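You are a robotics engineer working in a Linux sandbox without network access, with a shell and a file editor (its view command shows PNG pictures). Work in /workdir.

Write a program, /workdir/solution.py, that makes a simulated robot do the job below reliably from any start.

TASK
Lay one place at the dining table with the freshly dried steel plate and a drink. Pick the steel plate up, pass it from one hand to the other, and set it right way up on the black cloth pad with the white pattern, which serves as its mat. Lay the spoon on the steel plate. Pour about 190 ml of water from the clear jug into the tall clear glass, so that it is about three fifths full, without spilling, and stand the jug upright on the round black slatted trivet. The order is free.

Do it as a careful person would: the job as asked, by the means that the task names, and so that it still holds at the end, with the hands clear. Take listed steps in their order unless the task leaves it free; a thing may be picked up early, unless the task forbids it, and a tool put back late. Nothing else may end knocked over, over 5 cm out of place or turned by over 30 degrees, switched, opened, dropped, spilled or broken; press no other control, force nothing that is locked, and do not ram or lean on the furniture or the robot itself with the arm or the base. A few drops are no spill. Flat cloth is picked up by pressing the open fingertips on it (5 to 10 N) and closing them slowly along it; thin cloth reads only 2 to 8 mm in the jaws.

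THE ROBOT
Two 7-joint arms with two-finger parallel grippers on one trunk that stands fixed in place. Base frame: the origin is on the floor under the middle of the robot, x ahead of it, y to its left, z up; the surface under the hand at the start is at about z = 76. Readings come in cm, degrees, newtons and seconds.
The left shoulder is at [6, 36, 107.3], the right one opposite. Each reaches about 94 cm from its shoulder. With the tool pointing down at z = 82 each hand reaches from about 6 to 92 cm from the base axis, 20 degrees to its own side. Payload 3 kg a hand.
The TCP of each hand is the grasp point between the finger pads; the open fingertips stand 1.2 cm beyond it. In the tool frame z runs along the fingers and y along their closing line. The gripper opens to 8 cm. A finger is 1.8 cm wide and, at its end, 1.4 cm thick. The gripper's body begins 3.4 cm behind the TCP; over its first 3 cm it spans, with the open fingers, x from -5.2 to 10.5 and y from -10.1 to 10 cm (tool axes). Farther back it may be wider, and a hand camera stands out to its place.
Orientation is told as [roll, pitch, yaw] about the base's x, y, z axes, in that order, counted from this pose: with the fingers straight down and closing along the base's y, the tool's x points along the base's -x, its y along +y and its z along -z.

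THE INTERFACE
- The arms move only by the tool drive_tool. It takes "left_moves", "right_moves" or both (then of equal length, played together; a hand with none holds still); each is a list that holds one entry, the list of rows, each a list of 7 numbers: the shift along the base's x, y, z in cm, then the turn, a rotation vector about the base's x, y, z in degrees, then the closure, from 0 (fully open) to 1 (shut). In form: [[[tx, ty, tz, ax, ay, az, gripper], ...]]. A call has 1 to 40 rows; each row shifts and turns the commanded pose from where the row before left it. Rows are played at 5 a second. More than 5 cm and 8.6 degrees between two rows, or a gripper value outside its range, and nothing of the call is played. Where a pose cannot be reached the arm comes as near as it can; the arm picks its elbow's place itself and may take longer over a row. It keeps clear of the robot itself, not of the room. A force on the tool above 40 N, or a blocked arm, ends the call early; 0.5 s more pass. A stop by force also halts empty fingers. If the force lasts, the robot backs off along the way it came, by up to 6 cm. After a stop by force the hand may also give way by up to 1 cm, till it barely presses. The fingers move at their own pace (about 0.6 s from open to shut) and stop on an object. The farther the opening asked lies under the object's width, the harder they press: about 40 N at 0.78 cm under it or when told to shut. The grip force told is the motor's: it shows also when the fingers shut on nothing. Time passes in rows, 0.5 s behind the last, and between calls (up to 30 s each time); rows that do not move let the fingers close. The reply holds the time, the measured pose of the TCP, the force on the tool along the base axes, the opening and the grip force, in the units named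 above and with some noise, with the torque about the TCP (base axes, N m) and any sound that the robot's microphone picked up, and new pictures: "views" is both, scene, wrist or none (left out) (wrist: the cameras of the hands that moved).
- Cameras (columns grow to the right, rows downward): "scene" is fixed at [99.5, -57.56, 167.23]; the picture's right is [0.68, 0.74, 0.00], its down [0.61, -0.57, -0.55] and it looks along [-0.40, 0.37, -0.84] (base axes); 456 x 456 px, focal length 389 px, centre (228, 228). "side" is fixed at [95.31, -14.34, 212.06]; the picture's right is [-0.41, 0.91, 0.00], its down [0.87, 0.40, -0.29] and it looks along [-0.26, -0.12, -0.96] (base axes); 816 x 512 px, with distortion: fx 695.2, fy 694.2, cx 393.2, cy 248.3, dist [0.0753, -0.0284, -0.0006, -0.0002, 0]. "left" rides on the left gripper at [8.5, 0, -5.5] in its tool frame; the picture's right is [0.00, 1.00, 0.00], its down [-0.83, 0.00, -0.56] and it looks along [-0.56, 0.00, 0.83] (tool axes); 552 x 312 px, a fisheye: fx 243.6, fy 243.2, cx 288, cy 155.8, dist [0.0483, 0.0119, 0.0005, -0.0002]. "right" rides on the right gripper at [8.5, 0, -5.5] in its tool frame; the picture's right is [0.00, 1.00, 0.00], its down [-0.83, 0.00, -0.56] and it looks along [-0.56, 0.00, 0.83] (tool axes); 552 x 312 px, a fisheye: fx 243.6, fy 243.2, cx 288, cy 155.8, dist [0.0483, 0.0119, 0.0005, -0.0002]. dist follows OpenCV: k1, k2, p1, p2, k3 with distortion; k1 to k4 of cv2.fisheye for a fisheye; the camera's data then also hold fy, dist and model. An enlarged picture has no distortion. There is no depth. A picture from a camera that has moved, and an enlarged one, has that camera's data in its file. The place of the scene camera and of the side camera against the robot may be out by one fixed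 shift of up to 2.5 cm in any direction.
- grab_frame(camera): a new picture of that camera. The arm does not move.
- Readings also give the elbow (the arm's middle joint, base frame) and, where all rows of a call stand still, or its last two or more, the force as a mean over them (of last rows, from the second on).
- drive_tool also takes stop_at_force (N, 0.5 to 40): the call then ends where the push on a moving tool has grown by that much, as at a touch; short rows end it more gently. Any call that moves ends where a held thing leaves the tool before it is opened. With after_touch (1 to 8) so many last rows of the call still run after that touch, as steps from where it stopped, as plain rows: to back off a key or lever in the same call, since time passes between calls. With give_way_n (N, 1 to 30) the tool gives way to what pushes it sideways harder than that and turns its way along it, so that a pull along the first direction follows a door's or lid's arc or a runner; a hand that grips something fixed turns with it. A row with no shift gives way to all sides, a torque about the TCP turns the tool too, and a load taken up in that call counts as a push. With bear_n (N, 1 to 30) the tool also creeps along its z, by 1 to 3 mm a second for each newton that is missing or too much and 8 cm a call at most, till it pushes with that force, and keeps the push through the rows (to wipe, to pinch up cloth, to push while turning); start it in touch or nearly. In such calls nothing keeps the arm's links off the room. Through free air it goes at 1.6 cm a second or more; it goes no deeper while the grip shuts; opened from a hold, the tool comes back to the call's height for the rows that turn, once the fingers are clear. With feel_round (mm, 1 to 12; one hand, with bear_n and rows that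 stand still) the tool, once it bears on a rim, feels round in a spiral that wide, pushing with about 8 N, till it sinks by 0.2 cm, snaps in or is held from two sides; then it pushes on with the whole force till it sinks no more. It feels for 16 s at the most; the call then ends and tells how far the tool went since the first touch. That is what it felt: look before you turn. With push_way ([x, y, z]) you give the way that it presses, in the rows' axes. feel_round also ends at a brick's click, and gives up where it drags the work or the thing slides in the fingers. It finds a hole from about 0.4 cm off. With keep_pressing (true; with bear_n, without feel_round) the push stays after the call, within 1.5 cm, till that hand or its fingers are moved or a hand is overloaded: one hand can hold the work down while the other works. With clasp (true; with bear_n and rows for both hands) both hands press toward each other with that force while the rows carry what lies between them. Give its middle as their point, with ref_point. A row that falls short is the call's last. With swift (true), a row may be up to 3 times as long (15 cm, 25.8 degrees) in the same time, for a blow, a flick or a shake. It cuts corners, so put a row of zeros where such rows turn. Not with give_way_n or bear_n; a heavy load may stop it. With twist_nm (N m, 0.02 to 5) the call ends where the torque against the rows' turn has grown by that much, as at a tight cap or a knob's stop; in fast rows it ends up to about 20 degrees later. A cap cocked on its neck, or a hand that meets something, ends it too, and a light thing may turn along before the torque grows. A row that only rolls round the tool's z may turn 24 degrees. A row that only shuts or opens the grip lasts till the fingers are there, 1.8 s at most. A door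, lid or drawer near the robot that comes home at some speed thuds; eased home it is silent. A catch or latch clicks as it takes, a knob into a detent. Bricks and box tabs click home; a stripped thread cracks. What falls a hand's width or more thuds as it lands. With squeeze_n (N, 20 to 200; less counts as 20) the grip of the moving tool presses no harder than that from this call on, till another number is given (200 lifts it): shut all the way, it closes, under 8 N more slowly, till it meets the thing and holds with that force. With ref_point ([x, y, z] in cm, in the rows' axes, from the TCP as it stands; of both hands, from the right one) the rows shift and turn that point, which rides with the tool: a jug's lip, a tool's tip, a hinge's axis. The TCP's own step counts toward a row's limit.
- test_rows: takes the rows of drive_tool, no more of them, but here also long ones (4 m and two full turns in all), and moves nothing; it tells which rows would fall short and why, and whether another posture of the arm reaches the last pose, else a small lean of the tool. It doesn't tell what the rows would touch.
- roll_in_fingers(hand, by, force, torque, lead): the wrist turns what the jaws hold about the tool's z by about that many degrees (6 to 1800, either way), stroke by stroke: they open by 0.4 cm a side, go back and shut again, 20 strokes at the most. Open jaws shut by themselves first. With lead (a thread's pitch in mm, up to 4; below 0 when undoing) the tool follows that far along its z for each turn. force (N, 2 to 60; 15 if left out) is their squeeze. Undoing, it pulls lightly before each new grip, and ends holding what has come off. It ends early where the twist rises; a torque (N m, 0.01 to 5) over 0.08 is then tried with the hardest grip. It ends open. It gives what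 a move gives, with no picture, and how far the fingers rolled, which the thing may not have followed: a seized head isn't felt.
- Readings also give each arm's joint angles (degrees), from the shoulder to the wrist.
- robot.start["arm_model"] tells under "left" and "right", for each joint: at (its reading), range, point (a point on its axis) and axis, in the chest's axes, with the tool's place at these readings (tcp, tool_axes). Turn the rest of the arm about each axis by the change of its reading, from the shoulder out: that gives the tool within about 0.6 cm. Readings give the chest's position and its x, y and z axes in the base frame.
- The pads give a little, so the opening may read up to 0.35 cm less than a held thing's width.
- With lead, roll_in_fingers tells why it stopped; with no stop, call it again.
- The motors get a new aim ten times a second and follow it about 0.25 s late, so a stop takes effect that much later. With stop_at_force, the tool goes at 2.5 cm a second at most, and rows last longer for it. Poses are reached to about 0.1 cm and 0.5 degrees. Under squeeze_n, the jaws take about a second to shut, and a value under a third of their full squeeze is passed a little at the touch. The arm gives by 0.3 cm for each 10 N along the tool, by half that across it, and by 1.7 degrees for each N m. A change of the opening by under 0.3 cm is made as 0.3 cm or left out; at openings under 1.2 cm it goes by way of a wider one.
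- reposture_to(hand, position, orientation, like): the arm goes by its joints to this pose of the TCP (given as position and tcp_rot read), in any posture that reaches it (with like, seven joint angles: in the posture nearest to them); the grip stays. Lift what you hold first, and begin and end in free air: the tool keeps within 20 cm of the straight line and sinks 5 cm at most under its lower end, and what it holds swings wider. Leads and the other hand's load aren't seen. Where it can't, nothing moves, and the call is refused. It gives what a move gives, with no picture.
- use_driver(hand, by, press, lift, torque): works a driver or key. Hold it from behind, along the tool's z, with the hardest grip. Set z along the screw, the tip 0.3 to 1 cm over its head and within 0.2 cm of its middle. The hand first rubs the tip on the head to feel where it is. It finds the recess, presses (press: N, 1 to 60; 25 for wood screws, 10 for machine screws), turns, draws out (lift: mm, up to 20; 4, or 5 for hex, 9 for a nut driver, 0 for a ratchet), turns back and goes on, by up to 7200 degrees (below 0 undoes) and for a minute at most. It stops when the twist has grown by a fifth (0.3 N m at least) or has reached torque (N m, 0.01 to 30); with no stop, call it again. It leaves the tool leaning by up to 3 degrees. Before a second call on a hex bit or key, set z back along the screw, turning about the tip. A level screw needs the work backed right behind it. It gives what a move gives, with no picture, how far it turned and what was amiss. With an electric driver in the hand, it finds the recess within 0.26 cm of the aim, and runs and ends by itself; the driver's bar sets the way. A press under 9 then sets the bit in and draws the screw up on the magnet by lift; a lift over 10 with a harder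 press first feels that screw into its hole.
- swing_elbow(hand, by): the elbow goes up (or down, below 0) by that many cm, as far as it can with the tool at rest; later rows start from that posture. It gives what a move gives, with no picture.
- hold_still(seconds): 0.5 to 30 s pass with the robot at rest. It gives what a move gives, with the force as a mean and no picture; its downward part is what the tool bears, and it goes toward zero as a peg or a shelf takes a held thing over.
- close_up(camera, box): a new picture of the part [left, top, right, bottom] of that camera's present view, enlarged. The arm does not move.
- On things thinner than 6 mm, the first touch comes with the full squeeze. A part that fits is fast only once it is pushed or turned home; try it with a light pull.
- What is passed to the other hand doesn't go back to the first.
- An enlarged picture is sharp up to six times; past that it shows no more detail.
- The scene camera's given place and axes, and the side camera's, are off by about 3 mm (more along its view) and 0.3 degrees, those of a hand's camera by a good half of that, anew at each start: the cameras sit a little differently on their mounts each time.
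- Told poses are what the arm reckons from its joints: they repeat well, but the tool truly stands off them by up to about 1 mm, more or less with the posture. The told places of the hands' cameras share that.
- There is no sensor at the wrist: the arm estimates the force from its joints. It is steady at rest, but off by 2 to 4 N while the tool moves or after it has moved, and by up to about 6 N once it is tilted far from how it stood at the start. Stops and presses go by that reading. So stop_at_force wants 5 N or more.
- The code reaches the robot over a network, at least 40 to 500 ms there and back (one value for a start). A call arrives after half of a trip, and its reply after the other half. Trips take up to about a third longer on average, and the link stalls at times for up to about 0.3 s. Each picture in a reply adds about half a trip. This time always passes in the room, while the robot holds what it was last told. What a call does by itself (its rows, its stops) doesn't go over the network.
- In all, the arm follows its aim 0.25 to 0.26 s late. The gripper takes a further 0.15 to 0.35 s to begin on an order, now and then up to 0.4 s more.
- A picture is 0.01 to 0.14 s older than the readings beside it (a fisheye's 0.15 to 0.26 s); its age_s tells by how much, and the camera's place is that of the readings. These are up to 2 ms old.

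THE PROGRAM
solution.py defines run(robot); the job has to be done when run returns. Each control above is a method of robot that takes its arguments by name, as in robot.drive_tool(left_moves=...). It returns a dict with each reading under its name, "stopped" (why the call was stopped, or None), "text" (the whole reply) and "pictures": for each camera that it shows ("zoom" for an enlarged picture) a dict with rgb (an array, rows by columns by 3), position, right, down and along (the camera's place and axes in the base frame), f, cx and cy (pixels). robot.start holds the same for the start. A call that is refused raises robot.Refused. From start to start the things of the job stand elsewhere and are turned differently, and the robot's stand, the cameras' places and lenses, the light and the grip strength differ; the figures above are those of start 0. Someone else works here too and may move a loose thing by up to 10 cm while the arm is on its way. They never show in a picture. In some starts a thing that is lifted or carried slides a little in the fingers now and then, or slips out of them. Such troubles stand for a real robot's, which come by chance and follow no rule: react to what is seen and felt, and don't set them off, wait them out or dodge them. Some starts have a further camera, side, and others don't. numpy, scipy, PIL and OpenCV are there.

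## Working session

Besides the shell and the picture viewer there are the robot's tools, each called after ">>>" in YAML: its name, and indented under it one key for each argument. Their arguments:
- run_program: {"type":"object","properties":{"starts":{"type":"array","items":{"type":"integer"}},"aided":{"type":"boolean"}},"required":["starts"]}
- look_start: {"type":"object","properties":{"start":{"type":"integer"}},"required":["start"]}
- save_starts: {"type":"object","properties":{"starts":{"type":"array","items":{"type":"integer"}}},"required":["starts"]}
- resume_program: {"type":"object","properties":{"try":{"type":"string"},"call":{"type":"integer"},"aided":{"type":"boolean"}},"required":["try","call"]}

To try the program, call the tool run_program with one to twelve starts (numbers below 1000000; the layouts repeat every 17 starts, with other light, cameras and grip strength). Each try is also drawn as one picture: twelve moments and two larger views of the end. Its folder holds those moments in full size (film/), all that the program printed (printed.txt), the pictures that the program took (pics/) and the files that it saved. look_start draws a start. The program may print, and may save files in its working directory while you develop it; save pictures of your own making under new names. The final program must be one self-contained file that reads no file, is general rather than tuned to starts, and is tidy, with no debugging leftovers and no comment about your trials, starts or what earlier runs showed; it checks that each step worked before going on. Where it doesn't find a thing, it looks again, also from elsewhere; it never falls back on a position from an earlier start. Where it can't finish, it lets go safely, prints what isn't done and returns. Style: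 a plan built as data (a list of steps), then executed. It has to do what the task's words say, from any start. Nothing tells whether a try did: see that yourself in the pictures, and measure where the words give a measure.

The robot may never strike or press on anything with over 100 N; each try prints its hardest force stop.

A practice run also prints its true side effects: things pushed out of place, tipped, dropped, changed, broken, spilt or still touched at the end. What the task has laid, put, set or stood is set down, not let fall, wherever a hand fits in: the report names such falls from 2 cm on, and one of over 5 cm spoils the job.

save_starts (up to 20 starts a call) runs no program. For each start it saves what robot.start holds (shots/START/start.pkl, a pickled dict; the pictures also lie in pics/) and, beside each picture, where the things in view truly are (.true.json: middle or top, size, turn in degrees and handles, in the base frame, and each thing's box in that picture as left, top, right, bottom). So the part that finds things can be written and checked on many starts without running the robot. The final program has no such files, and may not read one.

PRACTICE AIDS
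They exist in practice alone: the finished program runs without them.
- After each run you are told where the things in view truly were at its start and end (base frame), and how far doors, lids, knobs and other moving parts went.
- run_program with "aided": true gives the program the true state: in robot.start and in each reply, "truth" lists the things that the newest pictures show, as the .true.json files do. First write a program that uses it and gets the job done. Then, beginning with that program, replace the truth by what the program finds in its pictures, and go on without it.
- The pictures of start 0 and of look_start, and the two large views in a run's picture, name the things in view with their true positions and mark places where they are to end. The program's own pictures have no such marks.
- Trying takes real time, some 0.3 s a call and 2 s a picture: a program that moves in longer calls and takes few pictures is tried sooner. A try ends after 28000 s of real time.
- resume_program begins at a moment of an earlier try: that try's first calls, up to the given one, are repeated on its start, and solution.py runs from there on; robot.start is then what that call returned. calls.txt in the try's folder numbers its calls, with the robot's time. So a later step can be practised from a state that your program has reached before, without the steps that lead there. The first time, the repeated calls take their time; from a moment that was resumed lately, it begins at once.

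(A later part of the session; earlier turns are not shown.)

```bash
cd /workdir && cat src/c_see.py
```

```text
# -------------------------------------------------------------------- seeing

def outline(corners, count):
    """Evenly spaced (point, tangent) pairs along a closed polygon."""
    corners = np.vstack([corners, corners[:1]])
    along = np.r_[0, np.cumsum(np.linalg.norm(np.diff(corners, axis=0), axis=1))]
    places = (np.arange(count)[:, None] + vec(0.5, 0.3, 0.7)) * along[-1] / count
    points = np.stack([np.interp(places, along, column) for column in corners.T], -1)
    return np.stack([points[:, 0], unit(points[:, 2] - points[:, 1])], 1)


def rings(*sizes):
    return np.vstack([outline(circle(radius, height, 180), count) for radius, height, count in sizes])


def jug_rim():
    angles = np.arange(0.0, 360.0, 2.0)
    radii = np.interp(np.abs(angles - 180), [0, 3, 8, 20, 35, 50, 90, 180], [6.35, 6.3, 6.05, 5.5, 5.1, 4.98, 4.9, 4.75])
    return outline(heading(angles) * radii[:, None] + Z * 21.0, 90)


def jug_handle():
    """Its inner edge, its middle and its outer edge, as seen from the side."""
    inner = np.array([(7.9, 7.6), (8.8, 10.0), (9.55, 12.0), (9.75, 14.0), (9.65, 15.5), (9.2, 16.8), (8.3, 17.8)])
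    outer = np.array([(9.0, 7.3), (10.3, 9.7), (11.1, 12.0), (11.4, 14.0), (11.15, 16.0), (10.3, 17.5), (8.8, 18.8)])
    corners = np.vstack([inner, (0.7 * inner + 0.3 * outer)[::-1], outer, inner[::-1]])
    return outline(corners @ np.array([X, Z]), 120)


def spoon_outline():
    half = np.array([(8.75, 0, 1.0), (8.4, 0.95, 1.0), (7.5, 1.7, 1.0), (6.1, 2.05, 1.0), (4.7, 1.8, 1.0), (3.6, 1.05, 1.1),
                     (3.0, 0.4, 1.2), (1.5, 0.27, 1.5), (-2.0, 0.5, 1.3), (-5.0, 0.72, 0.8), (-7.3, 0.5, 0.4), (-8.7, 0, 0.2)])
    return outline(np.vstack([half, half[-2:0:-1] * vec(1, -1, 1)]), 90)


def pad_outline():
    return outline(np.array([(-7.3, 3.5), (-6.7, 5.1), (0, 6.4), (4, 6.4), (7.7, 4.4), (8.8, -1), (8.6, -2.2), (3, -5),
                             (-5.5, -7.6), (-6.9, -7.3), (-7.3, -3)]) @ np.eye(2, 3) + Z * 0.8, 90)


# edges: what shows of the thing, in a frame that stands under its middle; level: the height of its main edges;
# turns: how many directions to try; dark: the grey that it stays under (the table is 200), if it is dark;
# lined: its edge is a thin dark line; size, top: the room that it takes; sure: the match that counts as found.
Shape = namedtuple('Shape', 'edges level turns dark lined size top sure')
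SHAPES = {
    'plate': Shape(rings((11.38, 2.6, 90), (9.1, 2.3, 40), (6.9, 0.4, 30), (4.45, 0.4, 30)), 2.5, 1, 0, False, 11.5, 2.7, 0.28),
    'trivet': Shape(rings((8.9, 1.6, 90)), 1.6, 1, 110, False, 9.0, 1.8, 0.35),
    'pad': Shape(pad_outline(), 0.8, 60, 70, False, 8.5, 1.9, 0.33),
    'jug': Shape(jug_rim(), 21.0, 24, 0, True, 6.2, 21.0, 0.33),
    'glass': Shape(rings((3.29, 12.5, 60)), 12.5, 1, 0, True, 3.4, 12.5, 0.3),
    'spoon': Shape(spoon_outline(), 1.0, 72, 0, False, 8.8, 1.7, 0.32),
}

CELL = 0.25                                   # the map of the table top
MAP_X, MAP_Y = np.meshgrid(np.arange(15.0, 115.0, CELL), np.arange(-85.0, 45.0, CELL))


def around(point, radius):
    return np.hypot(MAP_X - point[0], MAP_Y - point[1]) <= radius


def edge_field(rgb):
    """Each pixel's edge direction as a doubled angle; about 1 long at a sharp edge, short at a soft shadow."""
    grey = cv2.GaussianBlur(np.log(rgb.astype(np.float32).mean(2) + 20), (0, 0), 1.0)
    down, across = np.gradient(grey - cv2.GaussianBlur(grey, (0, 0), 3.5))
    power = across ** 2 + down ** 2
    norm = 0.6 * power + 0.8 * cv2.GaussianBlur(power, (0, 0), 3.0) + 4 * np.median(power) + 1e-4
    return np.dstack([across ** 2 - down ** 2, 2 * across * down]) / norm[..., None]


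def doubled(tangents):
    """The edge field's value on an edge with these tangents."""
    across, down = tangents[..., 0], tangents[..., 1]
    return -np.stack([across ** 2 - down ** 2, 2 * across * down], -1) / (across ** 2 + down ** 2 + 1e-12)[..., None]


def from_above(view, height):
    """The picture laid onto the map at that height, the table made white, and the cells that it covers."""
    cells = np.dstack([MAP_X, MAP_Y, np.full(MAP_X.shape, height)])
    pixels = view.project(cells)
    rays = unit(cells - view.frame[:3, 3])
    covered = view.shows(pixels, 8) & (rays[..., 2] < -0.45) & (rays @ view.frame[:3, 2] > 0.5)
    if view.fisheye:
        covered &= pixels[..., 1] < 0.69 * view.size[1]      # the fingers show below
    blur = max(0.3, 0.4 * CELL * view.scale_at(cells[covered].mean(0))) if covered.any() else 1.0
    rgb = sample(cv2.GaussianBlur(view.rgb, (0, 0), blur), pixels).astype(np.float32)
    if covered.sum() < 200:
        return rgb, np.zeros_like(covered)
    grey = rgb.mean(2)
    low, high = np.percentile(grey[covered], [65, 90])
    return rgb * 200 / (rgb[covered & (grey >= low) & (grey <= high)].mean(0) + 1), covered


def candidates(name, views, allowed, count=3, base=TABLE):
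    """The likeliest places of a thing on the table, best first, as (match, frame)."""
    shape = SHAPES[name]
    field, dark, coloured, cover = 0, 0, 0, 0
    for view in views:
        rgb, covered = from_above(view, base + shape.level)
        field = field + edge_field(rgb) * covered[..., None]
        dark = dark + (rgb.mean(2) < (shape.dark or 90)) * covered
        coloured = coloured + (np.ptp(rgb, axis=2) > 0.3 * rgb.max(2) + 8) * covered
        cover = cover + covered
    cover = np.maximum(cover, 1 if len(views) == 1 else 1.5).astype(np.float32)
    field = cv2.GaussianBlur((field / cover[..., None]).astype(np.float32), (0, 0), 1.0)
    edges = shape.edges[np.abs(shape.edges[:, 0, 2] - shape.level) < 1.0]
    reach = int(np.linalg.norm(edges[:, 0, :2], axis=1).max() / CELL) + 2
    matches = []
    for yaw in np.arange(shape.turns) * 360.0 / shape.turns:
        points, tangents = (edges @ turn(Z * yaw).T).transpose(1, 0, 2)
        kernel = np.zeros((2 * reach + 1, 2 * reach + 1, 2), np.float32)
        columns, rows = np.round(points[:, :2] / CELL).astype(int).T + reach
        np.add.at(kernel, (rows, columns), doubled(tangents) / len(points))
        matches.append(sum(cv2.filter2D(field[..., c], -1, kernel[..., c], borderType=cv2.BORDER_CONSTANT) for c in (0, 1)))
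    match, yaws = np.max(matches, 0), np.argmax(matches, 0) * 360.0 / shape.turns
    dark, coloured = (cv2.blur((part / cover).astype(np.float32), (reach, reach)) for part in (dark, coloured))
    match *= (np.clip(dark / 0.45, 0, 1) if shape.dark else 1 - 0.5 * dark) * (1 - 0.5 * coloured)
    match[~allowed] = -1
    found = []
    for _ in range(count):
        best = np.unravel_index(match.argmax(), match.shape)
        found.append((float(match[best]), standing((MAP_X[best], MAP_Y[best], base), yaws[best])))
        match[around(found[-1][1][:3, 3], 5)] = -1
    return found


def match_edges(edges, frames, view, field):
    """How well the edges, placed by each of the frames, lie on the picture's edges (0 to 1)."""
    pixels = view.project(carry(frames, edges[:, 0]))
    tangents = view.project(carry(frames, edges[:, 0] + 0.1 * edges[:, 1])) - pixels
    shown = view.shows(pixels)
    agreement = (sample(field, pixels) * doubled(tangents)).sum(-1) * shown
    return agreement.sum(-1) / np.maximum(shown.sum(-1), 0.6 * len(edges))


def refine(edges, frame, views, spread, blurs=(0.25, 0.1), pivot=(0, 0, 0), stiffness=0.003):
    """Move the frame till the edges fit the pictures best. Gives (frame, match in each picture).

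    spread: how far it may be off along and about its own x, y and z; it turns about the pivot.
    """
    random = np.random.default_rng(0)
    spread = np.array(spread, float)
    fields = [edge_field(view.rgb) for view in views]
    middle = carry(frame, edges[:, 0]).mean(0)

    def moved(changes):
        return frame @ pose(pivot) @ pose(changes[:, :3], turn(changes[:, 3:])) @ pose(-np.array(pivot))

    mean, scatter = np.zeros(6), np.eye(6)
    for blur in blurs:
        blurred = [cv2.GaussianBlur(field, (0, 0), max(0.8, blur * view.scale_at(middle))) for view, field in zip(views, fields)]
        for _ in range(5):
            draws = np.vstack([mean, random.multivariate_normal(mean, scatter, 100 * np.count_nonzero(spread))])
            total = sum(match_edges(edges, moved(draws * spread), *pair) for pair in zip(views, blurred))
            best = draws[np.argsort(stiffness * (draws ** 2).sum(1) - total)[:len(draws) // 12]]
            scatter = (best - mean).T @ (best - mean) / len(best) + 1e-5 * np.eye(6)
            mean = best.mean(0)
        scatter = 2 * scatter + 0.003 * np.eye(6)
    result = moved(mean[None] * spread)
    return result[0], [float(match_edges(edges, result, *pair)[0]) for pair in zip(views, blurred)]


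def dark_line(edges, frame, view):
    """1 where the edges lie on a line that is darker than both its sides, 0 where they do not."""
    across = np.cross(edges[:, 1], Z)[:, None] * np.linspace(-0.36, 0.36, 13)[:, None]
    grey = sample(view.rgb.mean(2).astype(np.float32), view.project(carry(frame, edges[:, :1] + across))) + 10
    ratio = grey[:, 4:9].min(1) / np.minimum(grey[:, :2].mean(1), grey[:, -2:].mean(1))
    return float(np.clip((0.95 - np.percentile(ratio, 40)) / 0.15, 0, 1))


def measure(name, view, allowed, base=TABLE):
    """Find a thing that stands at the base's height in a close picture: (match, frame)."""
    shape = SHAPES[name]
    results = []
    for rough, frame in candidates(name, [view], allowed, 2, base):
        if rough > 0.15 or not results:
            spread = (0.3, 0.3, 0, 0, 0, 200.0 / shape.turns if shape.turns > 1 else 0)
            frame, (match,) = refine(shape.edges, frame, [view], spread)
            match = np.sqrt(max(match, 0) * max(rough, 0)) * (dark_line(shape.edges, frame, view) if shape.lined else 1)
            results.append((match, frame))
    return max(results, key=lambda result: result[0])


GLASS_FLOOR = 0.6


def glass_inside(height):
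    return 2.72 + 0.036 * height


def millilitres(level):
    low, high = glass_inside(GLASS_FLOOR), glass_inside(level)
    return np.pi / 3 * (level - GLASS_FLOOR) * (low ** 2 + low * high + high ** 2)


def water_in(glass, view, empty, most):
    """Millilitres in the glass, from the disc that has turned bluer than in the picture of the empty glass."""
    def blueness(picture):
        rgb = cv2.GaussianBlur(picture.rgb.astype(np.float32), (0, 0), 1.2) + 15
        blue = np.log(rgb[..., 2] / rgb[..., 0])
        return blue - np.median(blue)

    change = blueness(view) - blueness(empty)
    levels = np.arange(GLASS_FLOOR, 12.2, 0.04)
    levels = levels[millilitres(levels) <= most][:, None, None]
    edge = view.project(carry(glass, circle(1.0, 0.0, 60) * glass_inside(levels) + Z * levels))
    outward = unit(np.roll(edge, -1, 1) - np.roll(edge, 1, 1))[..., ::-1] * vec(1, -1)
    outward *= np.sign((outward * (edge - edge.mean(1, keepdims=True))).sum(-1, keepdims=True))
    outward *= view.scale_at(glass[:3, 3] + Z * 6)
    step = sum(sample(change, edge - reach * outward) - sample(change, edge + reach * outward) for reach in (0.1, 0.2, 0.35))
    contrast = np.clip(step / 3, -0.15, 0.15).mean(1)
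    return millilitres(float(levels[contrast.argmax(), 0, 0])) if contrast.max() > 0.025 else 0.0


def table_top(views):
    """The table's cells on the map, and the distances from the coloured heaps on it (food, cloth)."""
    white, coloured, cover = 0, 0, 0
    for view in views:
        rgb, covered = from_above(view, TABLE + 1)
        colour = np.ptp(rgb, axis=2) > 0.25 * rgb.max(2) + 8
        white = white + (~colour & (rgb.mean(2) > 130) & covered)
        coloured, cover = coloured + (colour & covered), cover + covered
    table = cv2.morphologyEx((white > 0.6 * cover).astype(np.uint8), cv2.MORPH_OPEN, np.ones((13, 13)))
    count, labels, stats, _ = cv2.connectedComponentsWithStats(table)
    if count < 2:
        raise Trouble('the table was not found')
    largest = (labels == 1 + stats[1:, cv2.CC_STAT_AREA].argmax()).astype(np.uint8)
    table = cv2.fillConvexPoly(np.zeros_like(table), cv2.convexHull(cv2.findNonZero(largest)), 1)
    table = cv2.erode(table, np.ones((17, 17)))
    taken = cv2.morphologyEx(table & (coloured > 0.6 * cover), cv2.MORPH_OPEN, np.ones((3, 3)))
    inside = ndimage.distance_transform_edt(cv2.morphologyEx(taken, cv2.MORPH_CLOSE, np.ones((9, 9)))) * CELL
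    inside = ndimage.maximum_filter(inside, 5)[::4, ::4].T
    heights = np.where(inside > 0, np.minimum(1.5 + inside, 7.0), -1)
    return table > 0, ndimage.distance_transform_edt(np.arange(25) > heights[..., None]) - 0.5
```

```bash
cd /workdir && cat src/d_job.py
```

```text
# ------------------------------------------------- how the things are handled

def plate_grip(slant, depth, rise, flip):
    """Tool pose in the plate's frame at the rim on its +x side.

    slant: from the plate's axis; depth: of the rim between the fingers; rise: of the TCP toward the upper finger.
    """
    along, up = -X * sin(slant) - Z * cos(slant), Z * sin(slant) - X * cos(slant)
    return aimed(vec(11.5, 0, 2.5) + depth * along + rise * up, along, np.cross(flip * up, along))


def tipped(angle):
    """The plate tipped on its foot, with its +x side going up."""
    return pose(-6.9 * X) @ pose(axes=turn(-Y * angle)) @ pose(6.9 * X)


# Rows of (tip, slant, depth, rise). The first hand pinches the plate's wall and works it deep into the fingers;
# the second holds the flat rim and lets it ease out between the pads, as the palm would meet the table otherwise.
PLATE_PINCH = [(0, 8, 1.0, 1.1), (4, 19, 1.2, 0.6), (9, 37, 1.6, -0.25), (14, 44, 1.8, -0.75)]
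PLATE_HELD = (41, 2.2, 1.7)
PLATE_TAKEN = (84, 1.0, 0.0)
PLATE_EASED = [(18, 84, 1.0, 0.1), (13, 75, 1.0, 0.25), (8, 64, 1.0, 0.4), (4, 53, 1.0, 0.6)]
PLATE_LOWERED = [(15, *PLATE_HELD), (11, *PLATE_HELD), (7, *PLATE_HELD)]     # where it is set down as it was picked up
PLATE_BALLS = np.c_[np.vstack([circle(10.3, 1.9, 18), circle(6.0, 1.2, 10), circle(0, 1.2, 1)]), np.full(29, 1.2)]

SPOON_GRIP = vec(-0.2, 0, 1.3)
SPOON_BALLS = np.array([(x, 0, 1, 1.5) for x in (-7, -2, 3, 7)])
SPOON_ON_PLATE = pose((-2.0, 0, 1.2), turn(Y * 7.5))     # its bowl on the plate's floor, its handle on the rim

SPOUT = vec(-6.35, 0, 21.0)                              # the jug's +x points to its handle
HANDLE_BALLS = np.array([(7.5, 0, 8, 1.5), (9.6, 0, 11.5, 1.5), (10.0, 0, 15, 1.5)])
JUG_BALLS = np.vstack([[(0, 0, 6, 6.0), (0, 0, 11, 5.7), (0, 0, 16, 5.2)], HANDLE_BALLS,
                       np.c_[np.vstack([circle(4.6, 1.0, 8), circle(4.6, 20.0, 8)]), np.ones(16)]])
JUG_SAG = pose((7, 0, 14)) @ pose(axes=turn((0, -3.5, 2.5))) @ pose((-7, 0, -14))      # as it settles on the fingers
CARRY_HEIGHT = 18.0                                      # of the jug's foot, over the glass's rim
WATER = 190.0


def jug_grip(side):
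    """Tool pose in the jug's frame: both fingers stand in the handle's loop, to be spread against it."""
    return aimed(vec(7.0, 0, 12.8), side * Y * cos(8) - X * sin(8), X)


def jug_pinch(way):
    """Tool pose in the jug's frame from which it is turned on the spot, by the top of its handle."""
    return aimed(vec(7.6, 0, 18.5), -Z, way * X)


def pouring(glass, azimuth, tilt):
    """The jug's frame with its spout over the glass, tilted that far, its handle to that side."""
    height = np.interp(tilt, [0, 30, 45, 55, 65, 72], [21 + CARRY_HEIGHT, 25.0, 19.5, 16.5, 15.3, 15.0])
    spout = glass[:3, 3] + 1.6 * heading(azimuth) + Z * height
    return standing(spout, azimuth) @ pose(axes=turn(-Y * tilt)) @ pose(-SPOUT)


# ------------------------------------------------------- the robot at the table

Option = namedtuple('Option', 'merit arm tag route joints')
Held = namedtuple('Held', 'name frame balls')            # the thing's frame and balls in the tool frame
Grasp = namedtuple('Grasp', 'narrowest widest loose back')   # openings that mean a hold; closure and way back to let go
GRASPS = {'plate': Grasp(0.08, 1.2, 0.4, 6), 'spoon': Grasp(0.15, 1.6, 0.65, 3), 'jug': Grasp(5.3, 7.5, 0.75, 4)}
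SUPPORTS = {'plate': ('pad', 1.85), 'jug': ('trivet', 1.8)}  # what a thing may stand on, and how high
REST = {'left': vec(40, 30, 120), 'right': vec(34, -54, 120)}
SURVEYS = [[('right', (50, -42), 8), ('left', (50, -2), 8), ('right', (82, -42), 16), ('left', (80, -8), 22)],
           [('right', (68, -58), 12), ('left', (62, 16), 10), ('right', (90, -22), 26), ('left', (60, -22), 24)]]


def merit_of(option):
    return option.merit


class Robot:
    """Both arms, what they know of the table, and the ways to look and to move among the things on it."""

    def __init__(self, robot):
        self.link = Link(robot)
        self.arms = {side: Arm(self.link, side) for side in ('right', 'left')}
        self.things, self.guesses = {}, {}       # frames of the things on the table
        self.held, self.busy = {}, {}            # for each side: what the hand holds, and what its fingers are at
        self.last_way, self.failed_ways = None, Counter()
        self.table, self.heaps = np.ones(MAP_X.shape, bool), np.full((2, 2, 2), 99.0)

    def other(self, arm):
        return self.arms['left' if arm.side == 'right' else 'right']

    def place(self, name):
        return self.things[name][:3, 3]

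    def hold(self, arm, name, frame, balls):
        self.held[arm.side] = Held(name, frame, placed(frame, balls))
        self.things.pop(name, None)

    def grips(self, arm):
        grasp = GRASPS[self.busy[arm.side]]
        return grasp.narrowest < arm.width < grasp.widest

    def settled(self, name, frame):
        """The frame upright, at the height of what the thing stands on there."""
        support, height = SUPPORTS.get(name, (None, 0))
        if support not in self.things or gap(frame[:3, 3], self.place(support)) > 6:
            height = 0
        return standing((*frame[:2, 3], TABLE + height), bearing(frame[:3, 0]))

    def let_go(self, arm, closure=None):
        """Loosen the fingers, draw them out and go up."""
        grasp, held = GRASPS[self.busy.pop(arm.side)], self.held.pop(arm.side, None)
        if held and not any(other.name == held.name for other in self.held.values()):
            self.things[held.name] = self.settled(held.name, arm.aim @ held.frame)
        arm.grip(closure or grasp.loose)
        arm.move(backed(arm.aim, grasp.back), speed=1)
        self.rise(arm)
        arm.grip(0)

    # choosing among ways

    def posts(self, skip=()):
        posts = []
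        for name, frame in {**self.guesses, **self.things}.items():
            if name not in skip and name != 'spoon':
                posts.append((*frame[:2, 3], SHAPES[name].size, frame[2, 3] + SHAPES[name].top))
                if name == 'jug':
                    posts.append((*(frame[:2, 3] + 8.5 * frame[:2, 0]), 2.8, frame[2, 3] + 20))
        return posts

    def taken_by(self, arm):
        held = self.held.get(arm.side)
        return np.vstack([arm.balls(), placed(arm.aim, held.balls) if held else NOTHING])

    def room(self, hand, links, skip, avoid, gone=()):
        """The least free room of each route's hand and forearm; the hand may touch the things in `skip`."""
        both = np.concatenate([hand, links], 2)
        return np.min([room_to_posts(hand, self.posts([*skip, *gone])), room_to_posts(links, self.posts(gone)) - 1,
                       room_to_heaps(both, self.heaps), room_to_balls(both, avoid) - 1,
                       (links[..., 2] - links[..., 3]).min((1, 2)) - TABLE - 1], 0)

    def options(self, arm, routes, way='swing', start=None, anchor=0, skip=(), load=None, avoid=None, gone=()):
        """Rank routes, given as {tag: (cost, key poses)}, by joint slack and free room; best first.

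        way: how the arm gets from the start (joints) to the first key: it is 'there' already, or goes
        by a 'swing' (empty) or 'straight', and then takes a posture that suits the key `anchor`.
        """
        if not routes:
            return []
        tags, start = list(routes), arm.joints if start is None else start
        costs, keys = np.array([routes[tag][0] for tag in tags], float), np.array([routes[tag][1] for tag in tags])
        if load is None:
            load = self.held[arm.side].balls if arm.side in self.held else NOTHING
        body = np.vstack([HAND, load])
        avoid = self.taken_by(self.other(arm)) if avoid is None else avoid
        if way == 'there':
            numbers, joints = np.arange(len(tags)), np.tile(start, (len(tags), 1))
        else:
            numbers, joints = arm.postures(keys[:, anchor], start, way == 'straight')
            if not len(numbers):
                return []
            joints = arm.track(joints, keys[numbers, anchor::-1])[0][:, -1]
        at_keys, poses, links, slack = arm.track(joints, keys[numbers])
        hand = placed(poses, body)
        room = self.room(hand, links, skip, avoid, gone)
        if way == 'swing':
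            poses, links = arm.swing(joints)
            swung = placed(poses, HAND)
            lowest = (swung[..., 2] - swung[..., 3]).min((1, 2)) - TABLE
            room = np.min([room, self.room(swung, links, (), avoid) - 2.5, lowest - 8], 0)
        if way == 'straight':
            _, poses, links, on_the_way = arm.guide(start, joints, 8)
            room = np.minimum(room, self.room(placed(poses, body), links, skip, avoid, gone))
            slack = np.minimum(slack, on_the_way)
        if way != 'there':
            slack = np.minimum(slack, arm.slack(joints))
        merit = np.minimum(slack, 20) / 4 + 2 * np.minimum(room, 3.5) - costs[numbers] - 0.25 * np.abs(joints - start).sum(1)
        return [Option(merit[i], arm, tags[numbers[i]], keys[numbers[i]], at_keys[i])
                for i in np.argsort(-merit) if slack[i] > 3 and room[i] > 0.6]

    def ranked(self, options, what):
        """The options, best first; those that have led to trouble come later."""
        return sorted(options, key=lambda o: 2.5 * self.failed_ways[what, o.arm.side, o.tag] - o.merit)

    def choose(self, options, what):
        if not options:
            raise Trouble(f'there is no free way to {what}')
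        option = self.ranked(options, what)[0]
        self.last_way = what, option.arm.side, option.tag
        return option

    def swing_in(self, options, what):
        """Go to the start of the best option that the robot accepts and can follow to its end."""
        for option in self.ranked(options, what)[:5]:
            arm = self.choose([option], what).arm
            if arm.swing_to(option.route[0], option.joints[0]) and (len(option.route) == 1 or arm.reaches(*option.route[1:])):
                return option
            if self.link.reply['stopped']:
                break
        raise Trouble(f'there is no free way to {what}')

    def rise(self, arm, height=HIGH - 5):
        if arm.aim[2, 3] < height:
            arm.move(at_height(arm.aim, height), speed=1.5 if arm.side in self.held else 3.0)

    def rest(self, arm):
        """Take an empty hand up and out of the way."""
        if gap(arm.aim[:3, 3], REST[arm.side]) > 3:
            goal = {0: (0, [pose(REST[arm.side], FINGERS_DOWN)])}
            if not self.options(arm, goal):
                self.rise(arm, HIGH)
            self.swing_in(self.options(arm, goal), f'rest the {arm.side} hand')

    # looking

    def views_of(self, arm, target, radius, slants=(12, 22, 32, 42, 52), height=119.0):
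        """Options for a hand camera to look down on a target with nothing in between."""
        routes, blocking = {}, self.taken_by(self.other(arm))
        for offset in (0, -35, 35, -70, 70):
            for slant in slants:
                distance = max(height - target[2], 26) / cos(slant)
                goal = arm.looking(target, bearing(target - arm.shoulder) + offset, slant, distance)
                shares = np.linspace(0.15, 0.8, 6)[:, None]
                sight = np.c_[(goal @ arm.mount)[:3, 3] * (1 - shares) + target * shares, radius * shares]
                hidden = max(0, -room_to_balls(sight[None], blocking)[0])
                routes[offset, slant] = (slant / 8 + abs(offset) / 50 + 2 * hidden, [goal])
        return self.options(arm, routes)

    def snap(self, arm, points, margin=2.0):
        """An enlarged picture of these points from a hand camera."""
        self.link.wait()
        points = np.vstack([points + shift for shift in margin * np.r_[np.eye(3), -np.eye(3)]])
        pixels = arm.camera.project(points, arm.measured @ arm.mount)
        limit = arm.camera.size
        low = np.clip(pixels.min(0), (limit[0] / 2 - 190, 0), (limit[0] / 2 + 130, limit[1] - 60))
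        high = np.clip(pixels.max(0), low + 60, (limit[0] / 2 + 190, limit[1]))
        return self.link.close_up(arm.side, [*low, *high])

    def free_for(self, name):
        """Where a thing can be, given where the others are."""
        allowed = self.table.copy()
        for other, frame in self.things.items():
            if other != name and other != 'spoon' and {name, other} not in ({'plate', 'pad'}, {'jug', 'trivet'}):
                allowed &= ~around(frame[:3, 3], 0.8 * SHAPES[other].size)
        return allowed

    def seen(self, name, arm, near, within=4.0):
        """Measure a thing from where the camera is now; its frame, or None."""
        shape, middle = SHAPES[name], near[:3, 3]
        view = self.snap(arm, middle + circle(shape.size + min(within, 6), shape.level, 12), 0)
        match, frame = measure(name, view, around(middle, within) & self.free_for(name), middle[2])
        return frame if match > shape.sure else None

    def confirm(self, name, arm, edges=None):
        """Last look before a grasp, from wherever the camera is: the thing has to be where it was."""
        shape, frame = SHAPES[name], self.things[name]
        spread = (0.3, 0.3, 0, 0, 0, 2.0 if shape.turns > 1 and edges is None else 0)
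        edges = shape.edges if edges is None else edges
        frame, (match,) = refine(edges, frame, [self.snap(arm, carry(frame, edges[:, 0]))], spread, (0.3, 0.12))
        if match < 0.65 * shape.sure or gap(frame[:3, 3], self.place(name)) > 1.5:
            raise Trouble(f'the {name} is not where it was')
        return frame

    def look(self, name, near, arms, within=12.0):
        target = near[:3, 3] + Z * SHAPES[name].level
        options = [option for arm in arms for option in self.views_of(arm, target, SHAPES[name].size)]
        arm = self.swing_in(options, f'look at the {name}').arm
        return self.seen(name, arm, near, within), arm

    def survey(self, stations, arms):
        """Overview pictures of the table from high up."""
        views = []
        for side, spot, slant in stations:
            for arm in sorted(arms, key=lambda a: a.side != side):
                target = vec(*spot, TABLE)
                routes = {more: (more, [arm.looking(target, 0, slant + more, 54 / cos(slant + more))]) for more in (0, 8, 16, 24)}
                try:
                    self.swing_in(self.options(arm, routes), 'survey the table')
                except Trouble:
                    continue
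                self.link.wait()
                views.append(self.link.picture(arm.side))
                break
        return views

    def find(self, name, arms=None, views=None):
        """Measure a thing anew; where it is not as last seen, search the table, then from elsewhere."""
        arms = arms or [arm for side, arm in self.arms.items() if side not in self.held]
        last = self.things.pop(name, None)
        tries = [] if last is None else [last]
        searches = ([views] if views else []) + [None] * len(SURVEYS)
        while tries or searches:
            if not tries:
                pictures = searches.pop(0) or self.survey(SURVEYS[-1 - len(searches)], arms)
                tries = [frame for _, frame in candidates(name, pictures, self.free_for(name))] if pictures else []
                continue
            self.guesses[name] = near = self.settled(name, tries.pop(0))
            try:
                frame, arm = self.look(name, near, arms)
                if frame is not None and gap(frame[:3, 3], near[:3, 3]) > 4:
                    frame, arm = self.look(name, self.settled(name, frame), [arm], 4.0)
            except Trouble:
                continue
            if frame is not None:
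                self.things[name] = frame
                del self.guesses[name]
                return frame
            self.failed_ways[self.last_way] += 1
        self.guesses.pop(name, None)
        if last is not None:
            self.things[name] = last
        raise Trouble(f'the {name} was not found')

    def seen_in_hand(self, arm, cameras, spread, pivot):
        """Measure how the held thing sits in the hand; False where it does not show there."""
        held = self.held[arm.side]
        shape, frame = SHAPES[held.name], arm.aim @ held.frame
        views = [self.snap(camera, carry(frame, shape.edges[:, 0])) for camera in cameras]
        frame, matches = refine(shape.edges, arm.measured @ held.frame, views, spread, (0.6, 0.3, 0.12), pivot)
        if max(matches) < 0.7 * shape.sure:
            return False
        frame = inverse(arm.measured) @ frame
        self.held[arm.side] = Held(held.name, frame, placed(frame @ inverse(held.frame), held.balls))
        return True

    def tool_for(self, arm, frame):
        """Where the tool has to be for the held thing to be there."""
        return frame @ inverse(self.held[arm.side].frame)
```

```bash
cd /workdir && sed -n 1,260p src/e_steps.py
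```

```text
# ----------------------------------------------------------------- the steps

class Job(Robot):
    """The steps of the job. Each checks its own result and raises Trouble where that is amiss."""

    def __init__(self, robot):
        super().__init__(robot)
        self.giver, self.taker = self.arms['right'], self.arms['left']
        self.worker = None          # the hand with the spoon or the jug
        self.easing = PLATE_LOWERED  # how the plate is set down from the present grip
        self.flip = 1               # which way round the fingers hold the plate
        self.jug_home = None        # where the jug was taken from
        self.lookouts = {}          # for each side: from where its camera can watch the glass
        self.poured = 0.0
        self.done = set()           # the results of the plan's steps so far

    @property
    def facts(self):
        return self.done | {f'{held.name} held' for held in self.held.values()}

    def recover(self):
        """After trouble: a hand that has lost its hold lets go, and both go up."""
        self.failed_ways[self.last_way] += 1
        self.link.wait()
        for side, arm in self.arms.items():
            arm.aim = arm.measured
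            if side in self.busy and not (side in self.held and self.grips(arm)):
                self.let_go(arm)
        for arm in self.arms.values():
            self.rise(arm)

    def find_things(self):
        for arm in self.arms.values():
            arm.grip(0)
        views = self.survey(SURVEYS[0], list(self.arms.values()))
        if not views:
            raise Trouble('the table could not be surveyed')
        self.table, self.heaps = table_top(views)
        for name in SHAPES:
            self.things[name] = candidates(name, views, self.free_for(name), 1)[0][1]
        self.rest(self.arms['left'])
        for name in ('jug', 'glass', 'trivet', 'pad'):
            self.find(name, views=views)

    # the plate

    def pinch_route(self, plate, azimuth, flip):
        frame = standing(plate[:3, 3], azimuth)
        keys = [shifted(frame @ tipped(tip) @ plate_grip(*grip, flip), Z * 0.3) for tip, *grip in PLATE_PINCH]
        return [shifted(keys[0], Z * 30), shifted(keys[0], Z * 9), *keys, shifted(keys[-1], Z * 5)]

    def pick_plate(self):
        arm = self.taker if 'plate passed' in self.facts else self.giver
        self.rest(self.other(arm))
        plate = self.find('plate', [arm])
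        wanted = -100 if arm.side == 'right' else 100
        routes = {}
        for azimuth in range(0, 360, 20):
            for flip in (1, -1):
                route = self.pinch_route(plate, azimuth, flip)
                offer = standing(plate[:3, 3] + Z * 25, wanted) @ plate_grip(*PLATE_HELD, flip)
                routes[azimuth, flip] = (abs(wrap(azimuth - wanted)) / 30, route + [at_height(route[-1], offer[2, 3]), offer])
        arm.grip(0.2)
        option = self.swing_in(self.options(arm, routes, anchor=2, skip=['plate']), 'the plate')
        azimuth, self.flip = option.tag
        arm.go(option.route[1])
        plate = between(plate, self.confirm('plate', arm), 0.5)
        _, over, pinch, *working, lifted = self.pinch_route(plate, azimuth, self.flip)
        self.busy[arm.side], self.easing = 'plate', PLATE_LOWERED
        arm.go(over, pinch, speed=0.5, stop_at_force=9)
        if not 1.2 < arm.grip(1, squeeze=20) < 3.8:
            raise Trouble('the fingers missed the wall of the plate')
        for key in working:
            # The jaws close as the plate slides in, which the robot may take for a loss.
            if arm.move(key, speed=0.4, spin=2):
                arm.go(key, speed=0.4, spin=2)
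        arm.grip(1)
        self.hold(arm, 'plate', inverse(plate_grip(*PLATE_HELD, self.flip)), PLATE_BALLS)
        arm.go(lifted, speed=1)
        self.check_plate(arm, [arm])

    def check_plate(self, arm, cameras):
        if not self.grips(arm):
            raise Trouble(f'the plate has left the {arm.side} hand')
        self.seen_in_hand(arm, cameras, (0.6, 0.6, 0.4, 2.5, 2.5, 0), (10, 0, 2.5))

    def plate_goal(self):
        """The middle of the pad, or as near to it as leaves room to the glass and the jug."""
        goal = self.place('pad') + Z * 1.85
        for name in ('glass', 'jug'):
            if name in self.things:
                lack = SHAPES['plate'].size + SHAPES[name].size + 1.0 - gap(goal, self.place(name))
                goal = goal + np.clip(lack, 0, 3) * heading(bearing(goal - self.place(name)))
        return goal

    def ease_route(self, azimuth, flip, easing=PLATE_EASED, slip=np.eye(4)):
        frame = standing(self.plate_goal() - Z * 0.35, azimuth)
        keys = [frame @ tipped(tip) @ slip @ plate_grip(*grip, flip) for tip, *grip in easing]
        return [shifted(keys[0], Z * 15), *keys, backed(keys[-1], 6), shifted(backed(keys[-1], 6), Z * 22)]

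    def pass_plate(self):
        giver, taker = self.giver, self.taker
        pad, offers = self.place('pad'), {}
        for ahead in (3, 10):
            for height in (20, 27):
                for azimuth in (-130, -110, -90, -70):
                    offer = self.tool_for(giver, standing(pad + vec(ahead, 0, height), azimuth) @ tipped(-8))
                    offers[ahead, height, azimuth] = (height / 7 + abs(azimuth + 100) / 20,
                                                      [giver.aim, at_height(giver.aim, offer[2, 3]), offer])
        for offer in self.options(giver, offers, 'there')[:8]:
            standing_by = placed(offer.route[-1], HAND)
            plate = offer.route[-1] @ self.held[giver.side].frame
            if self.options(taker, self.take_routes(plate), anchor=3, skip=['pad'], avoid=standing_by):
                break
        else:
            raise Trouble('there is no free way to pass the plate')
        giver.go(*offer.route[1:], speed=2, spin=4, eased=True)
        self.check_plate(giver, [giver])
        taker.grip(0.3)
        plate = giver.aim @ self.held[giver.side].frame
        option = self.swing_in(self.options(taker, self.take_routes(plate), anchor=3, skip=['pad'], avoid=giver.balls()), 'take the plate')
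        side, flip, _ = option.tag
        self.check_plate(giver, [giver, taker])
        plate = giver.aim @ self.held[giver.side].frame
        grip = plate @ standing((0, 0, 0), side) @ plate_grip(*PLATE_TAKEN, flip)
        taker.go(backed(grip, 6))
        self.busy[taker.side] = 'plate'
        taker.go(grip, speed=1, stop_at_force=8)
        taker.grip(1)
        if not self.grips(taker):
            raise Trouble('the second hand missed the rim')
        self.flip, self.easing = flip, PLATE_EASED
        self.hold(taker, 'plate', inverse(plate_grip(*PLATE_TAKEN, flip)), PLATE_BALLS)
        self.let_go(giver)

    def take_routes(self, plate):
        routes = {}
        for side in (150, 180, 210):
            for flip in (1, -1):
                grip = plate @ standing((0, 0, 0), side) @ plate_grip(*PLATE_TAKEN, flip)
                for azimuth in (60, 90, 120):
                    routes[side, flip, azimuth] = (abs(side - 180) / 30, [shifted(backed(grip, 10), Z * 9), backed(grip, 6), grip,
                                                                         *self.ease_route(azimuth, flip)[:5]])
        return routes

    def set_plate(self):
        arm, watcher = self.taker, self.other(self.taker)
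        self.find('pad', [watcher])
        self.check_plate(arm, [watcher, arm])
        slip = inverse(plate_grip(*self.easing[0][1:], self.flip) @ self.held[arm.side].frame)
        routes = {azimuth: (0, [arm.aim, *self.ease_route(azimuth, self.flip, self.easing, slip)]) for azimuth in range(0, 360, 15)}
        option = self.choose(self.options(arm, routes, 'there', skip=['pad'], load=NOTHING), 'the pad')
        _, over, touch, *easing, _, _ = option.route
        arm.go(over, speed=2, spin=4, eased=True)
        arm.go(shifted(touch, Z * 3), speed=1.5)
        arm.move(touch, speed=0.5, stop_at_force=12)
        arm.grip(1, squeeze=20)
        for key in easing:
            arm.move(key, speed=0.4, spin=2)
        self.let_go(arm)
        self.things['plate'] = standing(self.plate_goal())
        self.rest(arm)
        self.find('plate', [watcher])
        if gap(self.place('plate'), self.place('pad')) > 4:
            raise Trouble('the plate is off the pad')

    # the spoon

    def spoon_route(self, spoon, way):
        grip = spoon @ aimed(SPOON_GRIP, -Z, way * X)
        return [shifted(grip, Z * 28), shifted(grip, Z * 18), grip, shifted(grip, Z * 18)]

    def lay_route(self, azimuth, frame):
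        goal = self.things['plate'] @ standing((0, 0, 0), azimuth) @ SPOON_ON_PLATE @ inverse(frame)
        return [shifted(goal, Z * 16), goal, shifted(goal, Z * 25)]

    def pick_spoon(self):
        spoon = self.find('spoon')
        routes = {}
        for way in (1, -1):
            route = self.spoon_route(spoon, way)
            for azimuth in range(0, 360, 30):
                routes[way, azimuth] = (1 - way, route + self.lay_route(azimuth, inverse(route[2]) @ spoon))
        options = [option for arm in self.arms.values()
                   for option in self.options(arm, routes, anchor=2, skip=['plate', 'pad'], avoid=NOTHING)]
        if not options:
            raise Trouble('there is no free way to the spoon')
        arm = self.worker = max(options, key=merit_of).arm
        self.rest(self.other(arm))
        arm.grip(0.6)
        option = self.swing_in(self.options(arm, routes, anchor=2, skip=['plate', 'pad']), 'the spoon')
        arm.go(option.route[1])
        spoon = self.seen('spoon', arm, spoon, 2.0)
        if spoon is None:
            raise Trouble('the spoon is not where it was')
        if np.dot(spoon[:3, 0], self.things['spoon'][:3, 0]) < 0.9:
            raise Trouble('the spoon has been turned')
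        _, over, grip, lifted = self.spoon_route(spoon, option.tag[0])
        self.busy[arm.side] = 'spoon'
        arm.go(over, shifted(grip, Z * 2.5), speed=2)
        if arm.move(grip, speed=0.4, stop_at_force=7):
            arm.move(shifted(arm.aim, Z * 0.1))
        arm.grip(1)
        if not self.grips(arm):
            raise Trouble('the fingers missed the spoon')
        self.hold(arm, 'spoon', inverse(arm.aim) @ spoon, SPOON_BALLS)
        arm.go(shifted(arm.aim, Z * 3), speed=1)
        arm.go(lifted, speed=2)
        if not self.grips(arm):
            raise Trouble('the spoon slipped out')

    def lay_spoon(self):
        arm = self.worker
        self.find('plate', [self.other(arm)])
        self.rest(self.other(arm))
        routes = {azimuth: (0, [arm.aim, *self.lay_route(azimuth, self.held[arm.side].frame)]) for azimuth in range(0, 360, 15)}
        _, over, goal, _ = self.choose(self.options(arm, routes, 'there', skip=['plate', 'pad']), 'lay the spoon').route
        arm.go(over, eased=True)
        arm.go(shifted(goal, Z * 2.5), speed=2)
        arm.move(shifted(goal, -Z * 0.8), speed=0.25, stop_at_force=6)
        laid = arm.aim @ self.held[arm.side].frame
        self.let_go(arm)
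        self.things['spoon'] = self.spoon_on_plate(arm, laid)

    def spoon_on_plate(self, arm, laid):
        view = self.snap(arm, carry(laid, circle(10, 0, 12)))
        spoon, (match,) = refine(SHAPES['spoon'].edges, laid, [view], (0.6, 0.5, 0.2, 0, 1.5, 4), (0.5, 0.25, 0.1))
        return spoon

    # the jug

    def watch_options(self, arm):
        """Options for a hand camera to see the glass from the side, best against the bare table."""
        glass, posts, routes = self.place('glass'), self.posts(['glass', 'jug']), {}
        for azimuth in range(0, 360, 20):
            behind = np.c_[glass + heading(azimuth) * vec(4, 9, 14)[:, None], np.full(3, 3.0)][None]
            clutter = np.clip(-min(room_to_posts(behind, posts)[0], room_to_heaps(behind, self.heaps)[0]), 0, 2)
            for slant, distance in ((48, 36), (60, 36), (48, 50), (60, 50), (68, 62)):
                for roll in (0, -60, 60):
                    goal = arm.looking(glass + Z * 9, azimuth, slant, distance, roll)
                    if np.linalg.norm(goal[:3, 3] - arm.shoulder) < 92:
                        routes[azimuth, slant, distance, roll] = (clutter + distance / 15 + abs(slant - 57) / 10, [goal])
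        return self.options(arm, routes, avoid=NOTHING)

    def swept(self, option, grip):
        """The balls of the arm and the jug at each key of the option."""
        return option.arm.body(option.joints, placed(inverse(grip), JUG_BALLS))

    def lookouts_for(self, option, grip):
        """Those of the other hand's places that keep out of the way of this pouring and see the glass all through it."""
        watcher, swept = self.other(option.arm), self.swept(option, grip)
        lookouts = self.lookouts[watcher.side]
        if not lookouts:
            return []
        shares = np.linspace(0.1, 0.85, 12)[:, None]
        cameras = np.array([(lookout.route[0] @ watcher.mount)[None, :3, 3] for lookout in lookouts])
        sights = cameras * (1 - shares) + (self.place('glass') + Z * 6) * shares
        clear = room_to_balls(np.dstack([sights, np.tile(1 + 4 * shares, (len(sights), 1, 1))]), swept[3:].reshape(-1, 4))
        room = room_to_balls(watcher.body(np.array([lookout.joints[0] for lookout in lookouts])), swept.reshape(-1, 4))
        return sorted([lookout._replace(merit=lookout.merit + min(clear[i], 4) / 2 + min(room[i], 8) / 2)
```

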